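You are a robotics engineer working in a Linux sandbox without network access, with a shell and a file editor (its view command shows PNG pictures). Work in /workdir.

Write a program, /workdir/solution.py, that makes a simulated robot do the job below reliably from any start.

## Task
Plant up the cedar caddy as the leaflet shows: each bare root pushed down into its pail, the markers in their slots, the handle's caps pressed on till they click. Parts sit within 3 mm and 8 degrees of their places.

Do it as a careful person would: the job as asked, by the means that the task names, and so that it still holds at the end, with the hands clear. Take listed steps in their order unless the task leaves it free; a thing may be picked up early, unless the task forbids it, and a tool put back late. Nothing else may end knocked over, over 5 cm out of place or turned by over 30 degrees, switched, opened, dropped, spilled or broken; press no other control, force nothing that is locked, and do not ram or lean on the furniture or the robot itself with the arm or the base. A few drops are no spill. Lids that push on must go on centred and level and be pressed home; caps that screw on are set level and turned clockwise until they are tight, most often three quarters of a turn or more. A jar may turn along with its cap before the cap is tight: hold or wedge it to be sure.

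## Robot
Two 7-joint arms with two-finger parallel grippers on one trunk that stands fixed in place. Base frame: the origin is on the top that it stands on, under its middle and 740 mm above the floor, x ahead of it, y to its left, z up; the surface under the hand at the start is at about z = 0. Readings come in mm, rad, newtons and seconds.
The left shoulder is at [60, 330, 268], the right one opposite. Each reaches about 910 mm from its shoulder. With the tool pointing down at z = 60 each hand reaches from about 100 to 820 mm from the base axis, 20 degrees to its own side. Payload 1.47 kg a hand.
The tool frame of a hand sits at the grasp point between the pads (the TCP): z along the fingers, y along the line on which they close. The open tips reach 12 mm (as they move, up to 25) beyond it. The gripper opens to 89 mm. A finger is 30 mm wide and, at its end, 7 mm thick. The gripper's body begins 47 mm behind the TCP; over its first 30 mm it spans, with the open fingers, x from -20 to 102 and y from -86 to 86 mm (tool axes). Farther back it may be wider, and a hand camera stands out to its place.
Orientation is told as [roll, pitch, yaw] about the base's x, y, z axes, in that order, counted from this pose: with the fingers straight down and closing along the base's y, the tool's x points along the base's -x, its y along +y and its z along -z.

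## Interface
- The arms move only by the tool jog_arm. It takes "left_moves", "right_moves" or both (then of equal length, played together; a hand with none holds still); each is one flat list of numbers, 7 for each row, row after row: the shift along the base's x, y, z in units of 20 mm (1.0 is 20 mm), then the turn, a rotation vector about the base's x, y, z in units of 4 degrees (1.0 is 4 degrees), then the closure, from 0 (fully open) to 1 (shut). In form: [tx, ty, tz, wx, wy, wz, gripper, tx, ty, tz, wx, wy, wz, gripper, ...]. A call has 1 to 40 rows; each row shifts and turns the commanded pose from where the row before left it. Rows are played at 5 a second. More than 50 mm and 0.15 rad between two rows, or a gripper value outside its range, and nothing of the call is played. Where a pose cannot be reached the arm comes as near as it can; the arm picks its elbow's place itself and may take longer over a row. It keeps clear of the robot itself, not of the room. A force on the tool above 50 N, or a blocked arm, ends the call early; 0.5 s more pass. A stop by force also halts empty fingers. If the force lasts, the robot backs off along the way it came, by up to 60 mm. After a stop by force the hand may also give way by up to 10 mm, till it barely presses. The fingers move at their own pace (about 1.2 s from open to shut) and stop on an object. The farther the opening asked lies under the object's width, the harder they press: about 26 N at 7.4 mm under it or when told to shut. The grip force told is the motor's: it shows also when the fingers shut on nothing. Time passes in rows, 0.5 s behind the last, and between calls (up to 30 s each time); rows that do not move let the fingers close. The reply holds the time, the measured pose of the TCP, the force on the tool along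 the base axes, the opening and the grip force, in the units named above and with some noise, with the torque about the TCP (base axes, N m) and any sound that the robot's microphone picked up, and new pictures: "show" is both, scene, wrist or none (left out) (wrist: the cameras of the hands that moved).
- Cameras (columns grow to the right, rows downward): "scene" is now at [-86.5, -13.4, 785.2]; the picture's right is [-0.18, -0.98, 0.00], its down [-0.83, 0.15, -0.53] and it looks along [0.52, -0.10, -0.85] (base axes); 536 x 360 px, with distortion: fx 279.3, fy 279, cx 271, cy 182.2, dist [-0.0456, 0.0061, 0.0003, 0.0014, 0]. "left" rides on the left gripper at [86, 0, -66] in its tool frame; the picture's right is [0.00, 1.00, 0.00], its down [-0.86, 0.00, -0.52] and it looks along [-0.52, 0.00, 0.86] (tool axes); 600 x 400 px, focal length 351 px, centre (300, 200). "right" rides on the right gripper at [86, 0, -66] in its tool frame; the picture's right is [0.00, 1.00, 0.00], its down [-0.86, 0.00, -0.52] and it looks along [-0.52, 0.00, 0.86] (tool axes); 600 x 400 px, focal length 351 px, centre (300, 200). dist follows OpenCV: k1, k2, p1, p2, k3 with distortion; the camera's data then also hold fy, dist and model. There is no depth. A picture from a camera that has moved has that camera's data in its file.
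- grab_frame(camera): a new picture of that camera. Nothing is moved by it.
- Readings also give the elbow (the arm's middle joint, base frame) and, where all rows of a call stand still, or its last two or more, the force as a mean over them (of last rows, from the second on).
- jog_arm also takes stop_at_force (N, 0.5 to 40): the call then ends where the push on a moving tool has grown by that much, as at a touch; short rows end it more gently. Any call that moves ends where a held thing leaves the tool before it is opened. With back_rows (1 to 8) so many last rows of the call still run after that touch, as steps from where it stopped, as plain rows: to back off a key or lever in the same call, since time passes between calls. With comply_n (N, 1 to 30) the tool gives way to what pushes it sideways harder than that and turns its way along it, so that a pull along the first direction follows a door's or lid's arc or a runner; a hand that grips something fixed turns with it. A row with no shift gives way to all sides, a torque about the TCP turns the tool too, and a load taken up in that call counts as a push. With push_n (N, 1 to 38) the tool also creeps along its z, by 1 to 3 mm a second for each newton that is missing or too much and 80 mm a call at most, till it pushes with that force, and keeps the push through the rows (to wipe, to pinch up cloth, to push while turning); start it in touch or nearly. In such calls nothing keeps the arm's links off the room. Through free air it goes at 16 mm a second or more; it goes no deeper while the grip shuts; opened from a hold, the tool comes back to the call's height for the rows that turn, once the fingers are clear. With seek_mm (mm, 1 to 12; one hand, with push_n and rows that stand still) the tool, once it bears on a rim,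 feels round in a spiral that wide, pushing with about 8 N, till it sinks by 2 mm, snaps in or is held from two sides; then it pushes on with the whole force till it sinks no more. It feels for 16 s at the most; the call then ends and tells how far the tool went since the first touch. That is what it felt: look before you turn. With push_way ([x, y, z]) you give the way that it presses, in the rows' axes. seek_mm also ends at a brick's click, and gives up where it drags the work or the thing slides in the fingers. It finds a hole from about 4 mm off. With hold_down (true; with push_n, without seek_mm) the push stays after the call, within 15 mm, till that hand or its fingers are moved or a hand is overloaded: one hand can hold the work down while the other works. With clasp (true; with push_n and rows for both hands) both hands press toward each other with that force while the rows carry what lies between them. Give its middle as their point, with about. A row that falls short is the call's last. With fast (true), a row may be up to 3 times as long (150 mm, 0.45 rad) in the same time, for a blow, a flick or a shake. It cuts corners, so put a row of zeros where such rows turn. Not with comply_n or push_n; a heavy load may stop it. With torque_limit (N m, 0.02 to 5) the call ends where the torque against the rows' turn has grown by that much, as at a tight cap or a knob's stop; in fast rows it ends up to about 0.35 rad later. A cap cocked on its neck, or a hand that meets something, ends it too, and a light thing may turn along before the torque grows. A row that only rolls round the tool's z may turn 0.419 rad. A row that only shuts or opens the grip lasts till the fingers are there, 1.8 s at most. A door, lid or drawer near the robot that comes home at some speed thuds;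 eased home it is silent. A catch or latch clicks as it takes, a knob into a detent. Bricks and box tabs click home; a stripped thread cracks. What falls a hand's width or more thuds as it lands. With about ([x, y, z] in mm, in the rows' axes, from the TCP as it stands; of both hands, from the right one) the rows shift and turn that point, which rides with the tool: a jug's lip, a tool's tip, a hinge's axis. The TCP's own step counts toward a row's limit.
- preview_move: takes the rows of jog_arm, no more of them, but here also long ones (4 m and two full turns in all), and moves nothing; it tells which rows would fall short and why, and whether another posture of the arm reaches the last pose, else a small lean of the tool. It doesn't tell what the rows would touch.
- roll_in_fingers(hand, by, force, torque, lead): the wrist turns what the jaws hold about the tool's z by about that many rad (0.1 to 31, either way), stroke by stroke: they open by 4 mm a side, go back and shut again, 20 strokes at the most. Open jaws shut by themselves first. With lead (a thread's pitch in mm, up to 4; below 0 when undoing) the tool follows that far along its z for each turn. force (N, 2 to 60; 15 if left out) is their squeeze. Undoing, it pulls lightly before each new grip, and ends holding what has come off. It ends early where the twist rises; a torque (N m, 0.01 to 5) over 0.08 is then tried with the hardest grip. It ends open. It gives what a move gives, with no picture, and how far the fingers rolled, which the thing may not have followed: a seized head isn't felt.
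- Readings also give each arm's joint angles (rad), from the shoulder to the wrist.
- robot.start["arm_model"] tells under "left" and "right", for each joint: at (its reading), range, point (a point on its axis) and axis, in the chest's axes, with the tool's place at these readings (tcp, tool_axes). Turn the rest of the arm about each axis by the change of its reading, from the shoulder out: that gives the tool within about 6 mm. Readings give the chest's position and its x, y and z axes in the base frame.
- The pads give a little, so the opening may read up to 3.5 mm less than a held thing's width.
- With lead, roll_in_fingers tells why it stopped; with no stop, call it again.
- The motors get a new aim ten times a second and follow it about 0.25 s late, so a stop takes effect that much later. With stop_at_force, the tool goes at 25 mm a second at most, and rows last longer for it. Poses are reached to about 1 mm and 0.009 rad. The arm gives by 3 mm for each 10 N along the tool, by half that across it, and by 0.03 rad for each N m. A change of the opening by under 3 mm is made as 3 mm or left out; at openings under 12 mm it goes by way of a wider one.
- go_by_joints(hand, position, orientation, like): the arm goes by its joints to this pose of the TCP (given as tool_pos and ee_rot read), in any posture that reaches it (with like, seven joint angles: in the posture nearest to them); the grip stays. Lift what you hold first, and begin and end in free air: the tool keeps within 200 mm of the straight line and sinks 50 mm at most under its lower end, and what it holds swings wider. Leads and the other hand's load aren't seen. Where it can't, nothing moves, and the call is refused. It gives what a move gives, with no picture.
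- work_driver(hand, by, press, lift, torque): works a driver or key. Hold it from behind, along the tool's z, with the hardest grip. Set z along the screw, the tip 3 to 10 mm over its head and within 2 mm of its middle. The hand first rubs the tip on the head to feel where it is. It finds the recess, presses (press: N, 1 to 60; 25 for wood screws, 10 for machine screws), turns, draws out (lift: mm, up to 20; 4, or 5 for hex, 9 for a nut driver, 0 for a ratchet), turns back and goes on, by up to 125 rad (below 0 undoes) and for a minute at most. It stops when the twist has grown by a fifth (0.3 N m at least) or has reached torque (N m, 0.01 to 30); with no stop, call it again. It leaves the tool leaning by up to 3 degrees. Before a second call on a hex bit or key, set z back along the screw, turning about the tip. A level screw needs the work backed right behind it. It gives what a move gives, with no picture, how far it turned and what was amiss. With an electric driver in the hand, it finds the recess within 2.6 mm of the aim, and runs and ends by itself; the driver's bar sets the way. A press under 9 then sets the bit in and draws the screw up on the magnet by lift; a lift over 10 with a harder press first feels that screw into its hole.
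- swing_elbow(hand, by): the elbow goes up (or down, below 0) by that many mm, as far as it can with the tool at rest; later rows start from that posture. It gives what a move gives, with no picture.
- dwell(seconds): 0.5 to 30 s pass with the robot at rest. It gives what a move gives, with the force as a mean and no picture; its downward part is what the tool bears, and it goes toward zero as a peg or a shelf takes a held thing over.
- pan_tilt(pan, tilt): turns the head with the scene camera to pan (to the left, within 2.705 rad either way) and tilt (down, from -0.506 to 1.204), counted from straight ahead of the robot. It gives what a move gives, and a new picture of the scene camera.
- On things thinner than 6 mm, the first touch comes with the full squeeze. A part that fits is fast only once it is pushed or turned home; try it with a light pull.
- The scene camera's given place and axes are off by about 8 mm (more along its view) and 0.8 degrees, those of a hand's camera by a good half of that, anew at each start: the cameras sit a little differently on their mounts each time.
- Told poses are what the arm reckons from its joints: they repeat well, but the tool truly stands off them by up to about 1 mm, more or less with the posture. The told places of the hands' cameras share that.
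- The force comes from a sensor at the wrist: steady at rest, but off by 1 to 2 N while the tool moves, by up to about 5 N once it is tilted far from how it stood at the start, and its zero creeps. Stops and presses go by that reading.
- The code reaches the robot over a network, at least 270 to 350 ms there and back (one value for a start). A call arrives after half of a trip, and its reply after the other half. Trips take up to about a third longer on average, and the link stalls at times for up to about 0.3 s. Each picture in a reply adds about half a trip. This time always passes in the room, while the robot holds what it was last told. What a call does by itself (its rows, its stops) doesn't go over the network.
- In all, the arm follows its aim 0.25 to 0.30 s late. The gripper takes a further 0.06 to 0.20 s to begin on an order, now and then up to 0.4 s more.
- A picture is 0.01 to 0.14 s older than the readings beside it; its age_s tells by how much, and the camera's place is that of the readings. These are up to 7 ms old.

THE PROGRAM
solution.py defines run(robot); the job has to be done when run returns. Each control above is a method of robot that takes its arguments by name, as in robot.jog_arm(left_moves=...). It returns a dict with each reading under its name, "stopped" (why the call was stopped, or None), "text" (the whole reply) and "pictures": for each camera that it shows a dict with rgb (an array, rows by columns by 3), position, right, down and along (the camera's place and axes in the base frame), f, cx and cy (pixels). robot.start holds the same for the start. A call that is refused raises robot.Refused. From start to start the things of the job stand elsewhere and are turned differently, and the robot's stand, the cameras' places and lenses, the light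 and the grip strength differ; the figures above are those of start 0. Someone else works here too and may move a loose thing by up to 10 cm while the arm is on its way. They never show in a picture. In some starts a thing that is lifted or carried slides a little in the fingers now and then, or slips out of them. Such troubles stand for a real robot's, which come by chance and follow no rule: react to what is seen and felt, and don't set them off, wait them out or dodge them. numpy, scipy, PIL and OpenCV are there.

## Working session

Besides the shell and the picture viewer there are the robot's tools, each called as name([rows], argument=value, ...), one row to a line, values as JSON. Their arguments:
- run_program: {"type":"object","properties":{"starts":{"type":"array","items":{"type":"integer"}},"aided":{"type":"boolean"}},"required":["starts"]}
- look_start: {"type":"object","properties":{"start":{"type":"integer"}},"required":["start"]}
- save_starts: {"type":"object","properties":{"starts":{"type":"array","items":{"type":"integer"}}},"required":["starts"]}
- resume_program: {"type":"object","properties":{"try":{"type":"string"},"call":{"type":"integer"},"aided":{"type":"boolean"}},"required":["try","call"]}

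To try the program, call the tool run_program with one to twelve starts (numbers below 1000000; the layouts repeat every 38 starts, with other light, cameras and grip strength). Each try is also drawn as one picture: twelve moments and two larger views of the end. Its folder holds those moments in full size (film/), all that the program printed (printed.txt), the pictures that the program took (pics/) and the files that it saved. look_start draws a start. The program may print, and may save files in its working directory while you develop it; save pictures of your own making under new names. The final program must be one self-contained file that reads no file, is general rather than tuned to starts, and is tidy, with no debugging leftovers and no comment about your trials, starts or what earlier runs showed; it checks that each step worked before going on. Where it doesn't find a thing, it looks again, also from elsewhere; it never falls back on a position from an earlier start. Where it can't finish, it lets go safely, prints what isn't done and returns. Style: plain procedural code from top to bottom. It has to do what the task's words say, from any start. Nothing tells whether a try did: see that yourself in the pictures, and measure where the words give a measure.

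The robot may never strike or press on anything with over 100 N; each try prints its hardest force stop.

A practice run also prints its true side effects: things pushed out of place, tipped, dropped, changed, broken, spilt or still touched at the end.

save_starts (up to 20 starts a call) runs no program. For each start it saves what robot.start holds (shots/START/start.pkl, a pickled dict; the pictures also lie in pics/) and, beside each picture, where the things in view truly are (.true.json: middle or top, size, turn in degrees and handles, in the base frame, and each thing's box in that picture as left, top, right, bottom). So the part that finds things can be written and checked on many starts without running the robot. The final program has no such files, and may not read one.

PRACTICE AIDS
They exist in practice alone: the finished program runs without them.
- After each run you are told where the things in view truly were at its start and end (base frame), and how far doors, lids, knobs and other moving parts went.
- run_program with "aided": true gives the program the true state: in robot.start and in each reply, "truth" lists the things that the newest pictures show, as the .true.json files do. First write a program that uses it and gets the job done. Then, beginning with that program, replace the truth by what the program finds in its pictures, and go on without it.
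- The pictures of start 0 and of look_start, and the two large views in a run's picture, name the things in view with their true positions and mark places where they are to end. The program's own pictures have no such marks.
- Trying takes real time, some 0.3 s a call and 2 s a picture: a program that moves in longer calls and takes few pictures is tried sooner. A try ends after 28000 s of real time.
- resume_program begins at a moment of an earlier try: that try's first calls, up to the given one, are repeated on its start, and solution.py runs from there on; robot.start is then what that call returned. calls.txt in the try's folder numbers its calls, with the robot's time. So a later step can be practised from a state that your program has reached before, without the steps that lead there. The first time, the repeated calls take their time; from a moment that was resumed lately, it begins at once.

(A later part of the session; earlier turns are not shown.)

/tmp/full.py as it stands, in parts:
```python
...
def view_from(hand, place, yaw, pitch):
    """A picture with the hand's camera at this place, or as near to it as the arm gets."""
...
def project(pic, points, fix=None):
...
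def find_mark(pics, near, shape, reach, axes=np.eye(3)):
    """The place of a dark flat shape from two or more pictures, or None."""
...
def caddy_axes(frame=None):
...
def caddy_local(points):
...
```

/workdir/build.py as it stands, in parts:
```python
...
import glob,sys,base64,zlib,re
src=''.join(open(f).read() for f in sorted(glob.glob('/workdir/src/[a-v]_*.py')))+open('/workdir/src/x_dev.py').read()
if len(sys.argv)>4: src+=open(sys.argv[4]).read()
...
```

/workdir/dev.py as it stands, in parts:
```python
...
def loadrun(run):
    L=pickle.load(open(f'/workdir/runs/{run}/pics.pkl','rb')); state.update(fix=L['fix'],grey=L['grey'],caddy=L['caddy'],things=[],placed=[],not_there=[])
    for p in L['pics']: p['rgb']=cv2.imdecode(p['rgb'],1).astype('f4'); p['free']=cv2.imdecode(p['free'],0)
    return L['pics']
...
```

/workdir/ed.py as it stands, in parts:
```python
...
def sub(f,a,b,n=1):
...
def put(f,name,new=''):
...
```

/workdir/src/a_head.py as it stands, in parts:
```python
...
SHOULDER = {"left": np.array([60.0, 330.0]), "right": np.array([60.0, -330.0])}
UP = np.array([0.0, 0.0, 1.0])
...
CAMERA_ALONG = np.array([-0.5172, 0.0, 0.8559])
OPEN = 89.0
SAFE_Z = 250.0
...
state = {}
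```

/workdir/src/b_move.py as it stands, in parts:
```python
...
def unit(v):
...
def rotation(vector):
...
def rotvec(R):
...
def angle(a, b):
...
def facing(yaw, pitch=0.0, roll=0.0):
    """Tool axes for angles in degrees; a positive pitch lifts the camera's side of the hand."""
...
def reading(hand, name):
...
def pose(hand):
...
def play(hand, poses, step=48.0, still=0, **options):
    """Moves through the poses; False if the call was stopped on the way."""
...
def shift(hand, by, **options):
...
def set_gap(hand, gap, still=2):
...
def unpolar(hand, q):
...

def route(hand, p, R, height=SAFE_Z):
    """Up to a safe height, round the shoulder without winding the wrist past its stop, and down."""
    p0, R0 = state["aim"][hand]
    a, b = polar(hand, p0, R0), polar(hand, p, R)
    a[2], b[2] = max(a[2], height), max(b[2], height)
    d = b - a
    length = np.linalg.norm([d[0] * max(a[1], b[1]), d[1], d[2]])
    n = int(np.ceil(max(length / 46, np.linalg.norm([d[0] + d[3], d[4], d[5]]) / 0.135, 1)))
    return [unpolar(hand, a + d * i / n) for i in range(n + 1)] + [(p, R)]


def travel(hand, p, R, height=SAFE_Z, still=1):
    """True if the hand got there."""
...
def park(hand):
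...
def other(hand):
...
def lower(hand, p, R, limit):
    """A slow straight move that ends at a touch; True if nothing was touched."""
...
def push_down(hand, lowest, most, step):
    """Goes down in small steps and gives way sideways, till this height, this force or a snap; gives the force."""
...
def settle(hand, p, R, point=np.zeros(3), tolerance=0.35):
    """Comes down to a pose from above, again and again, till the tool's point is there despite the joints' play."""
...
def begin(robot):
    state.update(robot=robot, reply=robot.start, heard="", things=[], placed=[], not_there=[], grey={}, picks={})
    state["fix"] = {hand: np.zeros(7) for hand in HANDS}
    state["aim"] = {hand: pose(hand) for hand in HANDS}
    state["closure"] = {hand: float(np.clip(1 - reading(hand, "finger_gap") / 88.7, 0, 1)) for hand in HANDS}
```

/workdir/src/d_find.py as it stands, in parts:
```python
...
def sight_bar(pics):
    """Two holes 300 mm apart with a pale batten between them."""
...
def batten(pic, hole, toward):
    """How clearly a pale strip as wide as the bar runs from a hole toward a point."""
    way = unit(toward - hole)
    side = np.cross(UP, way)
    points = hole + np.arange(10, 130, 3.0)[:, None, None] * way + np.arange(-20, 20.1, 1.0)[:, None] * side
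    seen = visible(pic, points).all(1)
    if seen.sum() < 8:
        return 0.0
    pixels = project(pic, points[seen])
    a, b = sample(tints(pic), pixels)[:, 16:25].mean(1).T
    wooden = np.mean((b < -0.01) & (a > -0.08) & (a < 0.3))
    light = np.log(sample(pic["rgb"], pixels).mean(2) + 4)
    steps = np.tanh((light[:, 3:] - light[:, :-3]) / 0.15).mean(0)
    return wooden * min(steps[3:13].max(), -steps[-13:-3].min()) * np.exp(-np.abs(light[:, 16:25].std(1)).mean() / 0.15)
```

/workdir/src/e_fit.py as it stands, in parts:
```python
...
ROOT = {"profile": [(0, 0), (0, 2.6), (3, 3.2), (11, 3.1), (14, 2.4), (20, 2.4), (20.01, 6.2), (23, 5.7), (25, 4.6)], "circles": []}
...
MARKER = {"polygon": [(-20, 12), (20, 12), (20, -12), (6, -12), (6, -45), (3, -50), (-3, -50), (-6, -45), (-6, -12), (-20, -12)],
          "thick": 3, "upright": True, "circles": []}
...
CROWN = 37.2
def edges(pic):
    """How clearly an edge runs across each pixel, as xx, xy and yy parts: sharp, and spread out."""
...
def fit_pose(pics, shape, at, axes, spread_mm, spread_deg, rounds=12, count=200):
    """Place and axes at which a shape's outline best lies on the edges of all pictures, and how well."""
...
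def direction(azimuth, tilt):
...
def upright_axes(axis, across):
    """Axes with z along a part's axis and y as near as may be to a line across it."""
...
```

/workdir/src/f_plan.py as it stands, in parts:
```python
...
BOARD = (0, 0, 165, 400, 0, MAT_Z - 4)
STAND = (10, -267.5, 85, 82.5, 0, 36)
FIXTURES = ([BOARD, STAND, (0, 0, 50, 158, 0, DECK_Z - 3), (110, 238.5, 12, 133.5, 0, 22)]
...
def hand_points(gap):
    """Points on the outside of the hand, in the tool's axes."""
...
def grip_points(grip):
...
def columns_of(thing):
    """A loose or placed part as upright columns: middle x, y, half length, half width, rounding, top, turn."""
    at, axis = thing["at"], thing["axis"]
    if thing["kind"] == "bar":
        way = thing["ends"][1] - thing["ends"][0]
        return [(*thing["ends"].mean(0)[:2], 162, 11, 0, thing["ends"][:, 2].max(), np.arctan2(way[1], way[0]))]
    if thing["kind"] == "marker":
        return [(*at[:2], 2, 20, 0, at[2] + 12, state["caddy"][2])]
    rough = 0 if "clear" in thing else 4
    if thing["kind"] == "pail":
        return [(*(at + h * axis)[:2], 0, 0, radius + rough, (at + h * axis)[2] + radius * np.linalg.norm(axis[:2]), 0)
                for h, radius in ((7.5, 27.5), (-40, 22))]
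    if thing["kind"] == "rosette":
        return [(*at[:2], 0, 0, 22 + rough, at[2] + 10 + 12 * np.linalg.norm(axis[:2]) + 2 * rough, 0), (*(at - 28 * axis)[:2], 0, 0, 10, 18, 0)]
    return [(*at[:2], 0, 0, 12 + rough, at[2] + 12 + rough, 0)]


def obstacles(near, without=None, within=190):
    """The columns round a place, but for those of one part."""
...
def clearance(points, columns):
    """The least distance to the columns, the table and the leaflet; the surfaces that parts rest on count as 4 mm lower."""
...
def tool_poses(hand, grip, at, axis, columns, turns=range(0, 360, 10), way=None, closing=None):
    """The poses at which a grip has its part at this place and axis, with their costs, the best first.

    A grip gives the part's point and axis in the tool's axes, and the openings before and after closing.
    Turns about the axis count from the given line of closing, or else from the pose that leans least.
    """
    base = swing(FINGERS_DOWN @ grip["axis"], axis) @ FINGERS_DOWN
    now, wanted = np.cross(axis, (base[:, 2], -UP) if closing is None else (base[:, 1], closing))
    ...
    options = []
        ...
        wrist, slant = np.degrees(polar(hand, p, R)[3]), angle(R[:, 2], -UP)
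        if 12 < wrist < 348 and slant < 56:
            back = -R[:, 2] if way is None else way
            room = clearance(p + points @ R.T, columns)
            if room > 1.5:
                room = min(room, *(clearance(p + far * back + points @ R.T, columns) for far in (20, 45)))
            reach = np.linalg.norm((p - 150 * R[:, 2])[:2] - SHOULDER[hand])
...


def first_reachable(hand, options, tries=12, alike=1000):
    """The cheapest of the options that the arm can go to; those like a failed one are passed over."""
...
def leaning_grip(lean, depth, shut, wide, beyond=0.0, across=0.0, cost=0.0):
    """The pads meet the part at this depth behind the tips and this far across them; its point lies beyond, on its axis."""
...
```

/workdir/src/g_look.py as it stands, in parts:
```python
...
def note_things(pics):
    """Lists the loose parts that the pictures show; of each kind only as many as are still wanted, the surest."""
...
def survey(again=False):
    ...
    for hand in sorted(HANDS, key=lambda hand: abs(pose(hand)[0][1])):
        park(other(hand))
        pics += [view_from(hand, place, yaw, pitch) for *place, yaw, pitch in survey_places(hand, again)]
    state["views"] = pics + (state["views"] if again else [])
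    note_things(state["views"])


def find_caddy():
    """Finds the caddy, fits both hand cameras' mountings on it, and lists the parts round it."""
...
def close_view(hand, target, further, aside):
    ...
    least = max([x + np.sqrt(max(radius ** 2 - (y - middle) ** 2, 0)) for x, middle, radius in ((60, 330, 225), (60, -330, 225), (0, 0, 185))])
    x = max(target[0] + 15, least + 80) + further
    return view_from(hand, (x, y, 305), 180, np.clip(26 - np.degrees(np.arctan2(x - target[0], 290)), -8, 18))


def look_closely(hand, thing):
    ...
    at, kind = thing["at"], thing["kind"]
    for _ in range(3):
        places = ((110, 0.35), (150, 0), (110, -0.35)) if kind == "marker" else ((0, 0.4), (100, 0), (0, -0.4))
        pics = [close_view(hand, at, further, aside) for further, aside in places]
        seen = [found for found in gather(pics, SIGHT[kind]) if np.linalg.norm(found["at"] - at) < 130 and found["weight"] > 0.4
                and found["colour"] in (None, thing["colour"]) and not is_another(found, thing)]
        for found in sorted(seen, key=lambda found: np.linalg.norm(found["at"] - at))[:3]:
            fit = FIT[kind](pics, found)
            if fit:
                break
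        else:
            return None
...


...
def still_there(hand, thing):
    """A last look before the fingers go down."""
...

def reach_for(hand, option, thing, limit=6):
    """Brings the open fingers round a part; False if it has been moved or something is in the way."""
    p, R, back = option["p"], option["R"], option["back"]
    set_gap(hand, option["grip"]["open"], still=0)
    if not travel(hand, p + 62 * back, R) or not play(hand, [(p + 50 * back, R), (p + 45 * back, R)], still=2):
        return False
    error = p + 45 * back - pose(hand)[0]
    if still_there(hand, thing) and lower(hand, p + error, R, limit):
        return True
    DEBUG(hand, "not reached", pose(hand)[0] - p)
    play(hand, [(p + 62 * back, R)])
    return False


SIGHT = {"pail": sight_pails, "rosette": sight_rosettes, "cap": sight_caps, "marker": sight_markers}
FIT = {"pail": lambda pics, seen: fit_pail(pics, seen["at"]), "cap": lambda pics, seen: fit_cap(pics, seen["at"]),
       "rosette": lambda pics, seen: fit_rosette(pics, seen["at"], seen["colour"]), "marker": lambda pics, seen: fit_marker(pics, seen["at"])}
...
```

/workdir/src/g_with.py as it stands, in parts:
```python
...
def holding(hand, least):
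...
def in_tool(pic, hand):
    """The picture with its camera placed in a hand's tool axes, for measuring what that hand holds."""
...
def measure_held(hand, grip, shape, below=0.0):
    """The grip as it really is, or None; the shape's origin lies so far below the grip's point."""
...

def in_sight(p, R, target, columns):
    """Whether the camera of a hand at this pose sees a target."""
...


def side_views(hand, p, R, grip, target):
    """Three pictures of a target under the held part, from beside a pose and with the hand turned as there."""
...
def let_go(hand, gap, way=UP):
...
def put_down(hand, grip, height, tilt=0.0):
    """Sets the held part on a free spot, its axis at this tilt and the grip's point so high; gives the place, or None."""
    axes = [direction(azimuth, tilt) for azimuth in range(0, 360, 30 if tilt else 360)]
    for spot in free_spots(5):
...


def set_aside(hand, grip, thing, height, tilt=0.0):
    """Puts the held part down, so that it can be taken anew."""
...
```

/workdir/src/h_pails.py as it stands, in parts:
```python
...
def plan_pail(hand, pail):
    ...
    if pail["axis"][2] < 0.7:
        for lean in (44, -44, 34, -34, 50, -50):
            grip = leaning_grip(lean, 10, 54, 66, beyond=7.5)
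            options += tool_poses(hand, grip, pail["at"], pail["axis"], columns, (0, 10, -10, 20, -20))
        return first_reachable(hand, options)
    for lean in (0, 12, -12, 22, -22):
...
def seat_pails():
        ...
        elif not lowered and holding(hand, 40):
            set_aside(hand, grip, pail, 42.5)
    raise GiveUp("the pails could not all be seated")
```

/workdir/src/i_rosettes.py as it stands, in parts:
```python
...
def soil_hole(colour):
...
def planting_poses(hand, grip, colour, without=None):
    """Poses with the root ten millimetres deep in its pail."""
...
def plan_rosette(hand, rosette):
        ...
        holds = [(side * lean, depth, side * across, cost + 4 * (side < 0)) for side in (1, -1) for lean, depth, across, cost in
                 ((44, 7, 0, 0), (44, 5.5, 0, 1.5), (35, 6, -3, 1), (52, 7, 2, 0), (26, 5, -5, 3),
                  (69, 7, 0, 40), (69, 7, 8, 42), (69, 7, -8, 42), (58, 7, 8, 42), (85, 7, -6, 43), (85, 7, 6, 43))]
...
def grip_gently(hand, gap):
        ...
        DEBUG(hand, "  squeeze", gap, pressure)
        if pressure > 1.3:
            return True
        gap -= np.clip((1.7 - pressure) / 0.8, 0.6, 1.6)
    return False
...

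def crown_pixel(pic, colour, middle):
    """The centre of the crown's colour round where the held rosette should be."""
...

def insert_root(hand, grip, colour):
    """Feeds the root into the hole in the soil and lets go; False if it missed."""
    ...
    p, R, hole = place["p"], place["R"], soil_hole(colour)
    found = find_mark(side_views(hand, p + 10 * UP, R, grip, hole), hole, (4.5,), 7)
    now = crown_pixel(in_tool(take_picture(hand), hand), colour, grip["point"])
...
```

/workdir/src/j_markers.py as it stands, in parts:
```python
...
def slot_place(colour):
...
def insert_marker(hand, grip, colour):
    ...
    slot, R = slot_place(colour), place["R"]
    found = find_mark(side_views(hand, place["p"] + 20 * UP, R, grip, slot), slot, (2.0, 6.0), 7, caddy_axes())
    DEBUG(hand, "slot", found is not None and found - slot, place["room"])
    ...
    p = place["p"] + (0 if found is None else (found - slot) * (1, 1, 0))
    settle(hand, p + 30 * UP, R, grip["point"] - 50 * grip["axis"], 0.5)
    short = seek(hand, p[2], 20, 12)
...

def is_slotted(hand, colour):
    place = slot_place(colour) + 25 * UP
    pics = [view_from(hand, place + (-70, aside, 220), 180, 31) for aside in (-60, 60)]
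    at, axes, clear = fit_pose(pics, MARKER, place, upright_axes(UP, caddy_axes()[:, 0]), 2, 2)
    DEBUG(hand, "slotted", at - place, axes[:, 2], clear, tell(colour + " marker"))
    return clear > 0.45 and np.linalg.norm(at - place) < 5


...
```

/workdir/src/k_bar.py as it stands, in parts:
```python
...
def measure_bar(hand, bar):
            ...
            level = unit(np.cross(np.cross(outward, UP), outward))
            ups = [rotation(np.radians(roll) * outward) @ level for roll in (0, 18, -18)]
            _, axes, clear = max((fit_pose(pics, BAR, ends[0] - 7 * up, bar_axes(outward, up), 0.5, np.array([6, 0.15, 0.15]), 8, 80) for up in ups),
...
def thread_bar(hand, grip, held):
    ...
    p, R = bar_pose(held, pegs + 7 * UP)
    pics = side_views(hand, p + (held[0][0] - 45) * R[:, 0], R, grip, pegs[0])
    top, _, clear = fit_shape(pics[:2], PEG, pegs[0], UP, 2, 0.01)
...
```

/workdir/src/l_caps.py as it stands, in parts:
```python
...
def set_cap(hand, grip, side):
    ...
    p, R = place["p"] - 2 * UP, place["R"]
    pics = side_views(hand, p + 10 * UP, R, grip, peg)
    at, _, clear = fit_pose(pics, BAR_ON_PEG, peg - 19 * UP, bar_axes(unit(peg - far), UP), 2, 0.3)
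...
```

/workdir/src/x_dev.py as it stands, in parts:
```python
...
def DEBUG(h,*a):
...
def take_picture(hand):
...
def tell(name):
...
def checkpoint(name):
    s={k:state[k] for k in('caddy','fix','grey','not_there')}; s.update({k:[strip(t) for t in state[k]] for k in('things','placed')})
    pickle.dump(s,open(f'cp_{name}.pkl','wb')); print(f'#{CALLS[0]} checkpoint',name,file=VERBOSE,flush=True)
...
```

View /workdir/pics/a.png

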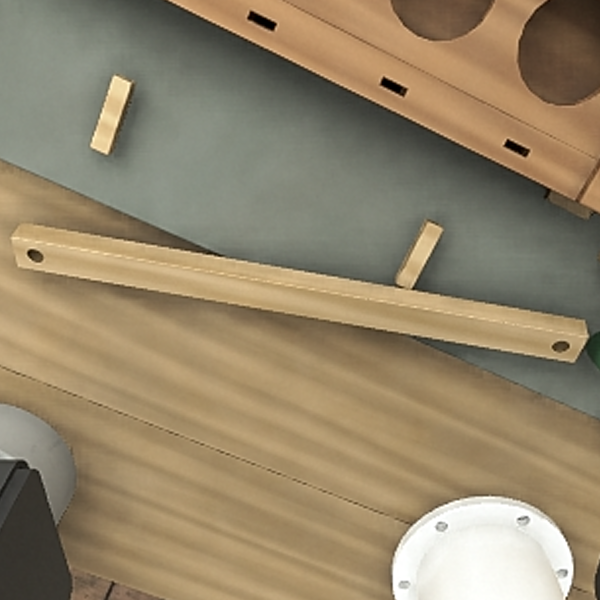

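```bash
cd /workdir; cat > e1.py <<'EOF'
from ed import *
sub('d_find.py','np.arange(-20, 20.1, 1.0)','np.arange(-25, 25.1, 1.0)')
sub('d_find.py','[:, 16:25].mean(1).T','[:, 21:30].mean(1).T')
sub('d_find.py','min(steps[3:13].max(), -steps[-13:-3].min()) * np.exp(-np.abs(light[:, 16:25].std(1)).mean() / 0.15)','min(steps[2:18].max(), -steps[-18:-2].min()) * np.exp(-light[:, 21:30].std(1).mean() / 0.15)')
sub('k_bar.py','for roll in (0, 18, -18)]','for roll in (0, 16, -16, 32, -32)]')
# leaflet and wall
sub('b_move.py','''    return [unpolar(hand, a + d * i / n) for i in range(n + 1)] + [(p, R)]''','''    way = [unpolar(hand, a + d * i / n) for i in range(n + 1)]
    return [(q + UP * under_leaflet(q, Q), Q) for q, Q in way] + [(p, R)]''')
sub('b_move.py','''def route(hand''','''def under_leaflet(p, R):
    """How far a hand at this pose has to rise to pass well over the leaflet."""
    if state["caddy"] is None:
        return 0.0
    x, y, z = caddy_local(p + HAND_CORNERS @ R.T).T
    return np.max((np.minimum(1.39 * (x - 150), 300) - z).clip(0) * (np.abs(y) < 270))


def route(hand''')
sub('b_move.py','heard="", things=[]','heard="", caddy=None, failed=[], things=[]')
sub('a_head.py','OPEN = 89.0','HAND_CORNERS = np.array([(0, 0, 70), (108, 0, -60), (-57, 0, -81)] + [(x, y, z) for x in (-22, 22) for y, z in ((-55, 25), (55, 25), (-86, -45), (86, -45))])\nOPEN = 89.0')
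sub('g_look.py','''    x = max(target[0] + 15, least + 80) + further
''','''    x = min(max(target[0] + 15, least + 80) + further, state["caddy"][0] + 310)
''')
sub('f_plan.py','''        if 12 < wrist < 348 and slant < 56:''','''        if 12 < wrist < 348 and slant < grip.get("slant", 56) and caddy_local(p - 360 * R[:, 2])[0] < WALL_X:''')
sub('f_plan.py','''            if room > 1.5:
                options.append''','''            cost += 25 * sum(np.linalg.norm(p - q) < 6 and np.linalg.norm(rotvec(R @ Q.T)) < 0.2 for q, Q in state["failed"])
            if room > 1.5:
                options.append''')
sub('f_plan.py','''STAND = (10''','''WALL_X = 320.0
STAND = (10''')
sub('f_plan.py','''        return [(*thing["ends"].mean(0)[:2], 162, 11, 0, thing["ends"][:, 2].max(), np.arctan2(way[1], way[0]))]''',
'''        rough = 0 if "clear" in thing else 1
        return [(*thing["ends"].mean(0)[:2], 162, 12 + 3 * rough, 0, thing["ends"][:, 2].max() + 10 * rough, np.arctan2(way[1], way[0]))]''')
put('g_look.py','reach_for','''def reach_for(hand, option, thing, limit=6):
    """Brings the open fingers round a part; False if it has been moved or something is in the way."""
    p, R, back = option["p"], option["R"], option["back"]
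    set_gap(hand, option["grip"]["open"], still=0)
    if not travel(hand, p + 62 * back, R) or not play(hand, [(p + 50 * back, R), (p + 45 * back, R)], still=2):
        state["failed"] += [(p, R)] * 4
        return False
    error = p + 45 * back - pose(hand)[0]
    if still_there(hand, thing):
        if lower(hand, p + error, R, limit):
            return True
        state["failed"].append((p, R))
    DEBUG(hand, "not reached", pose(hand)[0] - p)
    play(hand, [(p + 62 * back, R)])
    return False
''')
sub('g_look.py','''        park(other(hand))
        found = (measure''','''        if seen and np.linalg.norm(thing["at"][:2] - SHOULDER[hand]) > 680:
            break
        park(other(hand))
        found = (measure''')
sub('g_look.py','''    note_things(state["views"])
    DEBUG("left", state["caddy"]''','''    note_things(state["views"])
    if len(state["things"]) < 15:
        survey(again=True)
    DEBUG("left", state["caddy"]''')
put('g_with.py','side_views','''def side_views(hand, p, R, grip, target, hanging):
    """Three pictures of a target under the held part, from beside a pose and with the hand turned about as there."""
    pitch = np.arcsin(R[2, 0])
    Q = R @ rotation([0, np.clip(pitch, -0.45, 0.15) - pitch, 0])
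    aside, behind = unit(Q[:, 1] * (1, 1, 0)), unit(Q[:, 0] * (1, 1, 0))
    points = np.vstack([hand_points(grip["shut"]), grip["point"] - hanging * grip["axis"]]) @ Q.T
    columns = obstacles(target)
    for up in (45, 60, 80, 105):
        middle = p + up * UP + (up - 40) * behind * (Q[2, 0] < -0.3)
        free = {far: clearance(middle + far * aside + points, columns) > 8 for far in range(-60, 61, 10)}
        usable = [far for far in free if all(free[on] for on in free if 0 <= on * np.sign(far) <= abs(far))
                  and in_sight(middle + far * aside, Q, target, columns)]
        if len(usable) >= 7:
            break
    usable, pics = sorted(sorted(usable if len(usable) > 3 else [-30, 0, 30], key=abs)[:9]), []
    travel(hand, middle, Q, still=0)
    for far in (usable[0], usable[-1], usable[len(usable) // 2]):
        play(hand, [(middle + far * aside, Q)], step=25, still=2)
        pics.append(dict(take_picture(hand), tool=pose(hand)))
    play(hand, [(middle, Q), (p + up * UP, R)], step=25)
    DEBUG(hand, " side views", up, usable[0], usable[-1])
    return pics
''')
sub('k_bar.py','R, grip, pegs[0])','R, grip, pegs[0], 7)')
sub('l_caps.py','R, grip, peg)','R, grip, peg, 11)')
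sub('j_markers.py','R, grip, slot), slot','R, grip, slot, 50), slot')
sub('j_markers.py','p + 30 * UP, R, grip["point"] - 50','p + 36 * UP, R, grip["point"] - 50')
put('j_markers.py','is_slotted','''def is_slotted(hand, colour):
    place = slot_place(colour) + 25 * UP
    pics = [view_from(hand, place + (140, aside, 220), 180, 0) for aside in (-70, 70)]
    at, axes, clear = fit_pose(pics, MARKER, place, upright_axes(UP, caddy_axes()[:, 0]), 1.5, 1.5)
    DEBUG(hand, "slotted", at - place, axes[:, 2], clear, tell(colour + " marker"))
    return clear > 0.4 and np.linalg.norm(at - place) < 5
''')
put('i_rosettes.py','crown_pixel')
sub('g_with.py','''def in_sight(''','''def slid(hand, before, grip):
    """By how many pixels the held part has moved in the hand since its own camera took an earlier picture."""
    now = in_tool(take_picture(hand), hand)
    x, y = project(now, grip["point"]).astype(int)
    patches = [edges(pic)[0][y - 35 - more:y + 35 + more, x - 45 - more:x + 45 + more] for pic, more in ((now, 25), (before, 0))]
    score = cv2.matchTemplate(*patches, cv2.TM_CCOEFF_NORMED)
    return np.linalg.norm(np.subtract(np.unravel_index(score.argmax(), score.shape), 25))


def in_sight(''')
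sub('g_with.py','''    axes = [direction(azimuth, tilt) for azimuth in range(0, 360, 30 if tilt else 360)]''','''    axes = [direction(azimuth, tilt) for azimuth in ((90, -90, 120, -120, 150, -150, 60, -60) if tilt else (0,))]''')
put('i_rosettes.py','insert_root','''def insert_root(hand, grip, colour, place):
    """Feeds the root into the hole in the soil and lets go; False if it missed or has moved in the fingers."""
    before = take_picture(hand)
    p, R, hole = place["p"], place["R"], soil_hole(colour)
    found = find_mark(side_views(hand, p + 10 * UP, R, grip, hole, CROWN), hole, (4.5,), 7)
    DEBUG(hand, "hole", found is not None and found - hole, "room", place["room"], "yaw", np.degrees(reading(hand, "ee_rot")))
    if found is None or not holding(hand, 20):
        return False
    p, points, columns = p + found - hole, grip_points(grip) @ R.T, obstacles(hole)
    deepest = max(down for down in range(10) if down == 0 or clearance(place["p"] - down * UP + points, columns) > 1.5)
    for across, aside in ((0, 0), (1.6, 0), (-1.6, 0), (0, 1.6), (0, -1.6)):
        if slid(hand, before, grip) > 3.5:
            DEBUG(hand, " slid")
            break
        top = p + 14 * UP + across * unit(R[:, 0] * (1, 1, 0)) + aside * unit(R[:, 1] * (1, 1, 0))
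        error = settle(hand, top, R, grip["point"] - CROWN * grip["axis"])
        load = push_down(hand, p[2] + 3, 0.8, 1.5)
        DEBUG(hand, " poke", error, pose(hand)[0] - p, load, slid(hand, before, grip))
        if not holding(hand, 20) or (pose(hand)[0][2] < p[2] + 5 and (reading(hand, "finger_force") > 4 or slid(hand, before, grip) < 12)):
            if holding(hand, 20):
                load = push_down(hand, p[2] - deepest, 2.0, 1.5)
            DEBUG(hand, " in", deepest, pose(hand)[0] - p, load, state["heard"][-20:])
            let_go(hand, grip["open"])
            return True
        play(hand, [(top + 6 * UP, R)], step=5)
    shift(hand, 40 * UP, step=10)
    return False
''')
sub('i_rosettes.py','''        for _ in range(3):
            if not inserted and holding(hand, 20) and angle(grip["axis"], -UP) < 56:
                measured = measure_held(hand, grip, ROOT, CROWN)
                grip = measured or grip
                inserted = measured and insert_root(hand, grip, colour)
''','''        for _ in range(3):
            if inserted or not holding(hand, 20) or angle(grip["axis"], -UP) > 56:
                break
            measured = measure_held(hand, grip, ROOT, CROWN)
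            if measured:
                grip, place = measured, first_reachable(hand, planting_poses(hand, measured, colour))
                if not place:
                    break
                inserted = insert_root(hand, grip, colour, place)
''')
sub('i_rosettes.py','pressure > 1.3','pressure > 1.1')
sub('i_rosettes.py','np.clip((1.7 - pressure) / 0.8, 0.6, 1.6)','np.clip((1.6 - pressure) / 0.8, 0.6, 1.6)')
sub('i_rosettes.py','((44, 7, 0, 0), (44, 5.5, 0, 1.5), (35, 6, -3, 1), (52, 7, 2, 0), (26, 5, -5, 3),','((44, 7, 0, 3), (44, 5.5, 0, 4.5), (35, 6, -3, 0), (52, 7, 2, 12), (26, 5, -5, 0),')
sub('h_pails.py','''        for lean in (44, -44, 34, -34, 50, -50):
            grip = leaning_grip(lean, 10, 54, 66, beyond=7.5)
            options += tool_poses(hand, grip, pail["at"], pail["axis"], columns, (0, 10, -10, 20, -20))
        return first_reachable(hand, options)''','''        for lean in (44, -44, 34, -34, 50, -50, 70, -70, 84, -84):
            grip = leaning_grip(lean, 10, 54, 66, beyond=7.5, cost=30 * (abs(lean) > 56))
            options += tool_poses(hand, grip, pail["at"], pail["axis"], columns, (0, 10, -10, 20, -20))
        return first_reachable(hand, options, 20)''')
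sub('h_pails.py','''            set_aside(hand, grip, pail, 42.5)''','''            set_aside(hand, grip, pail, *((42.5, 0) if angle(grip["axis"], -UP) < 62 else (27, 84)))''')
sub('f_plan.py','slant < grip.get("slant", 56)','slant < 56')
sub('x_dev.py',"('caddy','fix','grey','not_there')","('caddy','fix','grey','not_there','failed')")
sub('../dev.py',"things=[],placed=[],not_there=[])","things=[],placed=[],not_there=[],failed=[])")
EOF
python e1.py; cat > t_x.py <<'EOF'
from dev import *
P=loadrun('043_start24'); Vw=[p for p in P if p['call']<=48]; 
Vw=[Vw[i] for i in (1,6,7,8,9,10,11,12,17,18,19,20,21,22)]
print(sight_bar(Vw))
for p in (-50,-20,0,30):
    R=facing(200,p); pitch = np.arcsin(R[2, 0]); Q = R @ rotation([0, np.clip(pitch, -0.45, 0.15) - pitch, 0]); print(p,np.degrees(pitch),np.degrees(np.arcsin(Q[2,0])))
for run in ('043_start8','043_start3','043_start35','042_start0','024_start29','024_start2'):
    try: P=loadrun(run)
    except Exception as e: print(run,e); continue
    Vw=[p for p in P if p['call']<=48]; b=sight_bar([Vw[i] for i in (1,6,7,8,9,10,11,12,17,18,19,20,21,22)]); print(run,b and (b['at'],b['weight']))
EOF
python t_x.py
```

```text
{'kind': 'bar', 'colour': 'bar', 'at': array([ 200.59, -133.05,   22.  ]), 'axis': array([0., 0., 1.]), 'ends': array([[ 162.83,   13.02,   22.  ],
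       [ 238.35, -279.12,   22.  ]]), 'weight': np.float64(1.1175636437336003)}
-50 -49.999999999999986 -25.783100780887054
-20 -19.999999999999993 -19.999999999999993
0 0.0 0.0
30 29.999999999999993 8.594366926962351
043_start8 (array([182.38, -43.43,  22.  ]), np.float64(1.2214040202510787))
043_start3 (array([ 177.05, -241.75,   22.  ]), np.float64(1.203675334324437))
043_start35 (array([ 156.51, -123.18,   22.  ]), np.float64(1.1812491636751048))
042_start0 (array([248.38, -89.83,  22.  ]), np.float64(1.2208425947721224))
024_start29 [Errno 2] No such file or directory: '/workdir/runs/024_start29/pics.pkl'
024_start2 (array([244.04, -87.24,  22.  ]), np.float64(1.2318258754661997))
```

```bash
cd /workdir
cat > log.sh <<'EOF'
#!/bin/bash
# log.sh run [from-pattern]: compact debug log
grep -v "offset\|side views\| there 0\| there 1\|lying?\|marker fit" runs/$1/debug.txt | sed -n "/${2:-.}/,\$p" | sed 's/| F.*gap/| g/; s/ t[0-9]* / /; s/  */ /g; s/\(snap\)\+/snap/' | awk '/squeeze/{printf "%s/%s ",$4,$5; next} /STOP.*held thing/{printf "!%s ",$1;next} {print substr($0,1,'${W:-130}')}'
EOF
chmod +x log.sh; python build.py look_round,seat_pails,plant_rosettes,set_markers,fit_handle,press_caps
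```

```text
(no output)
```

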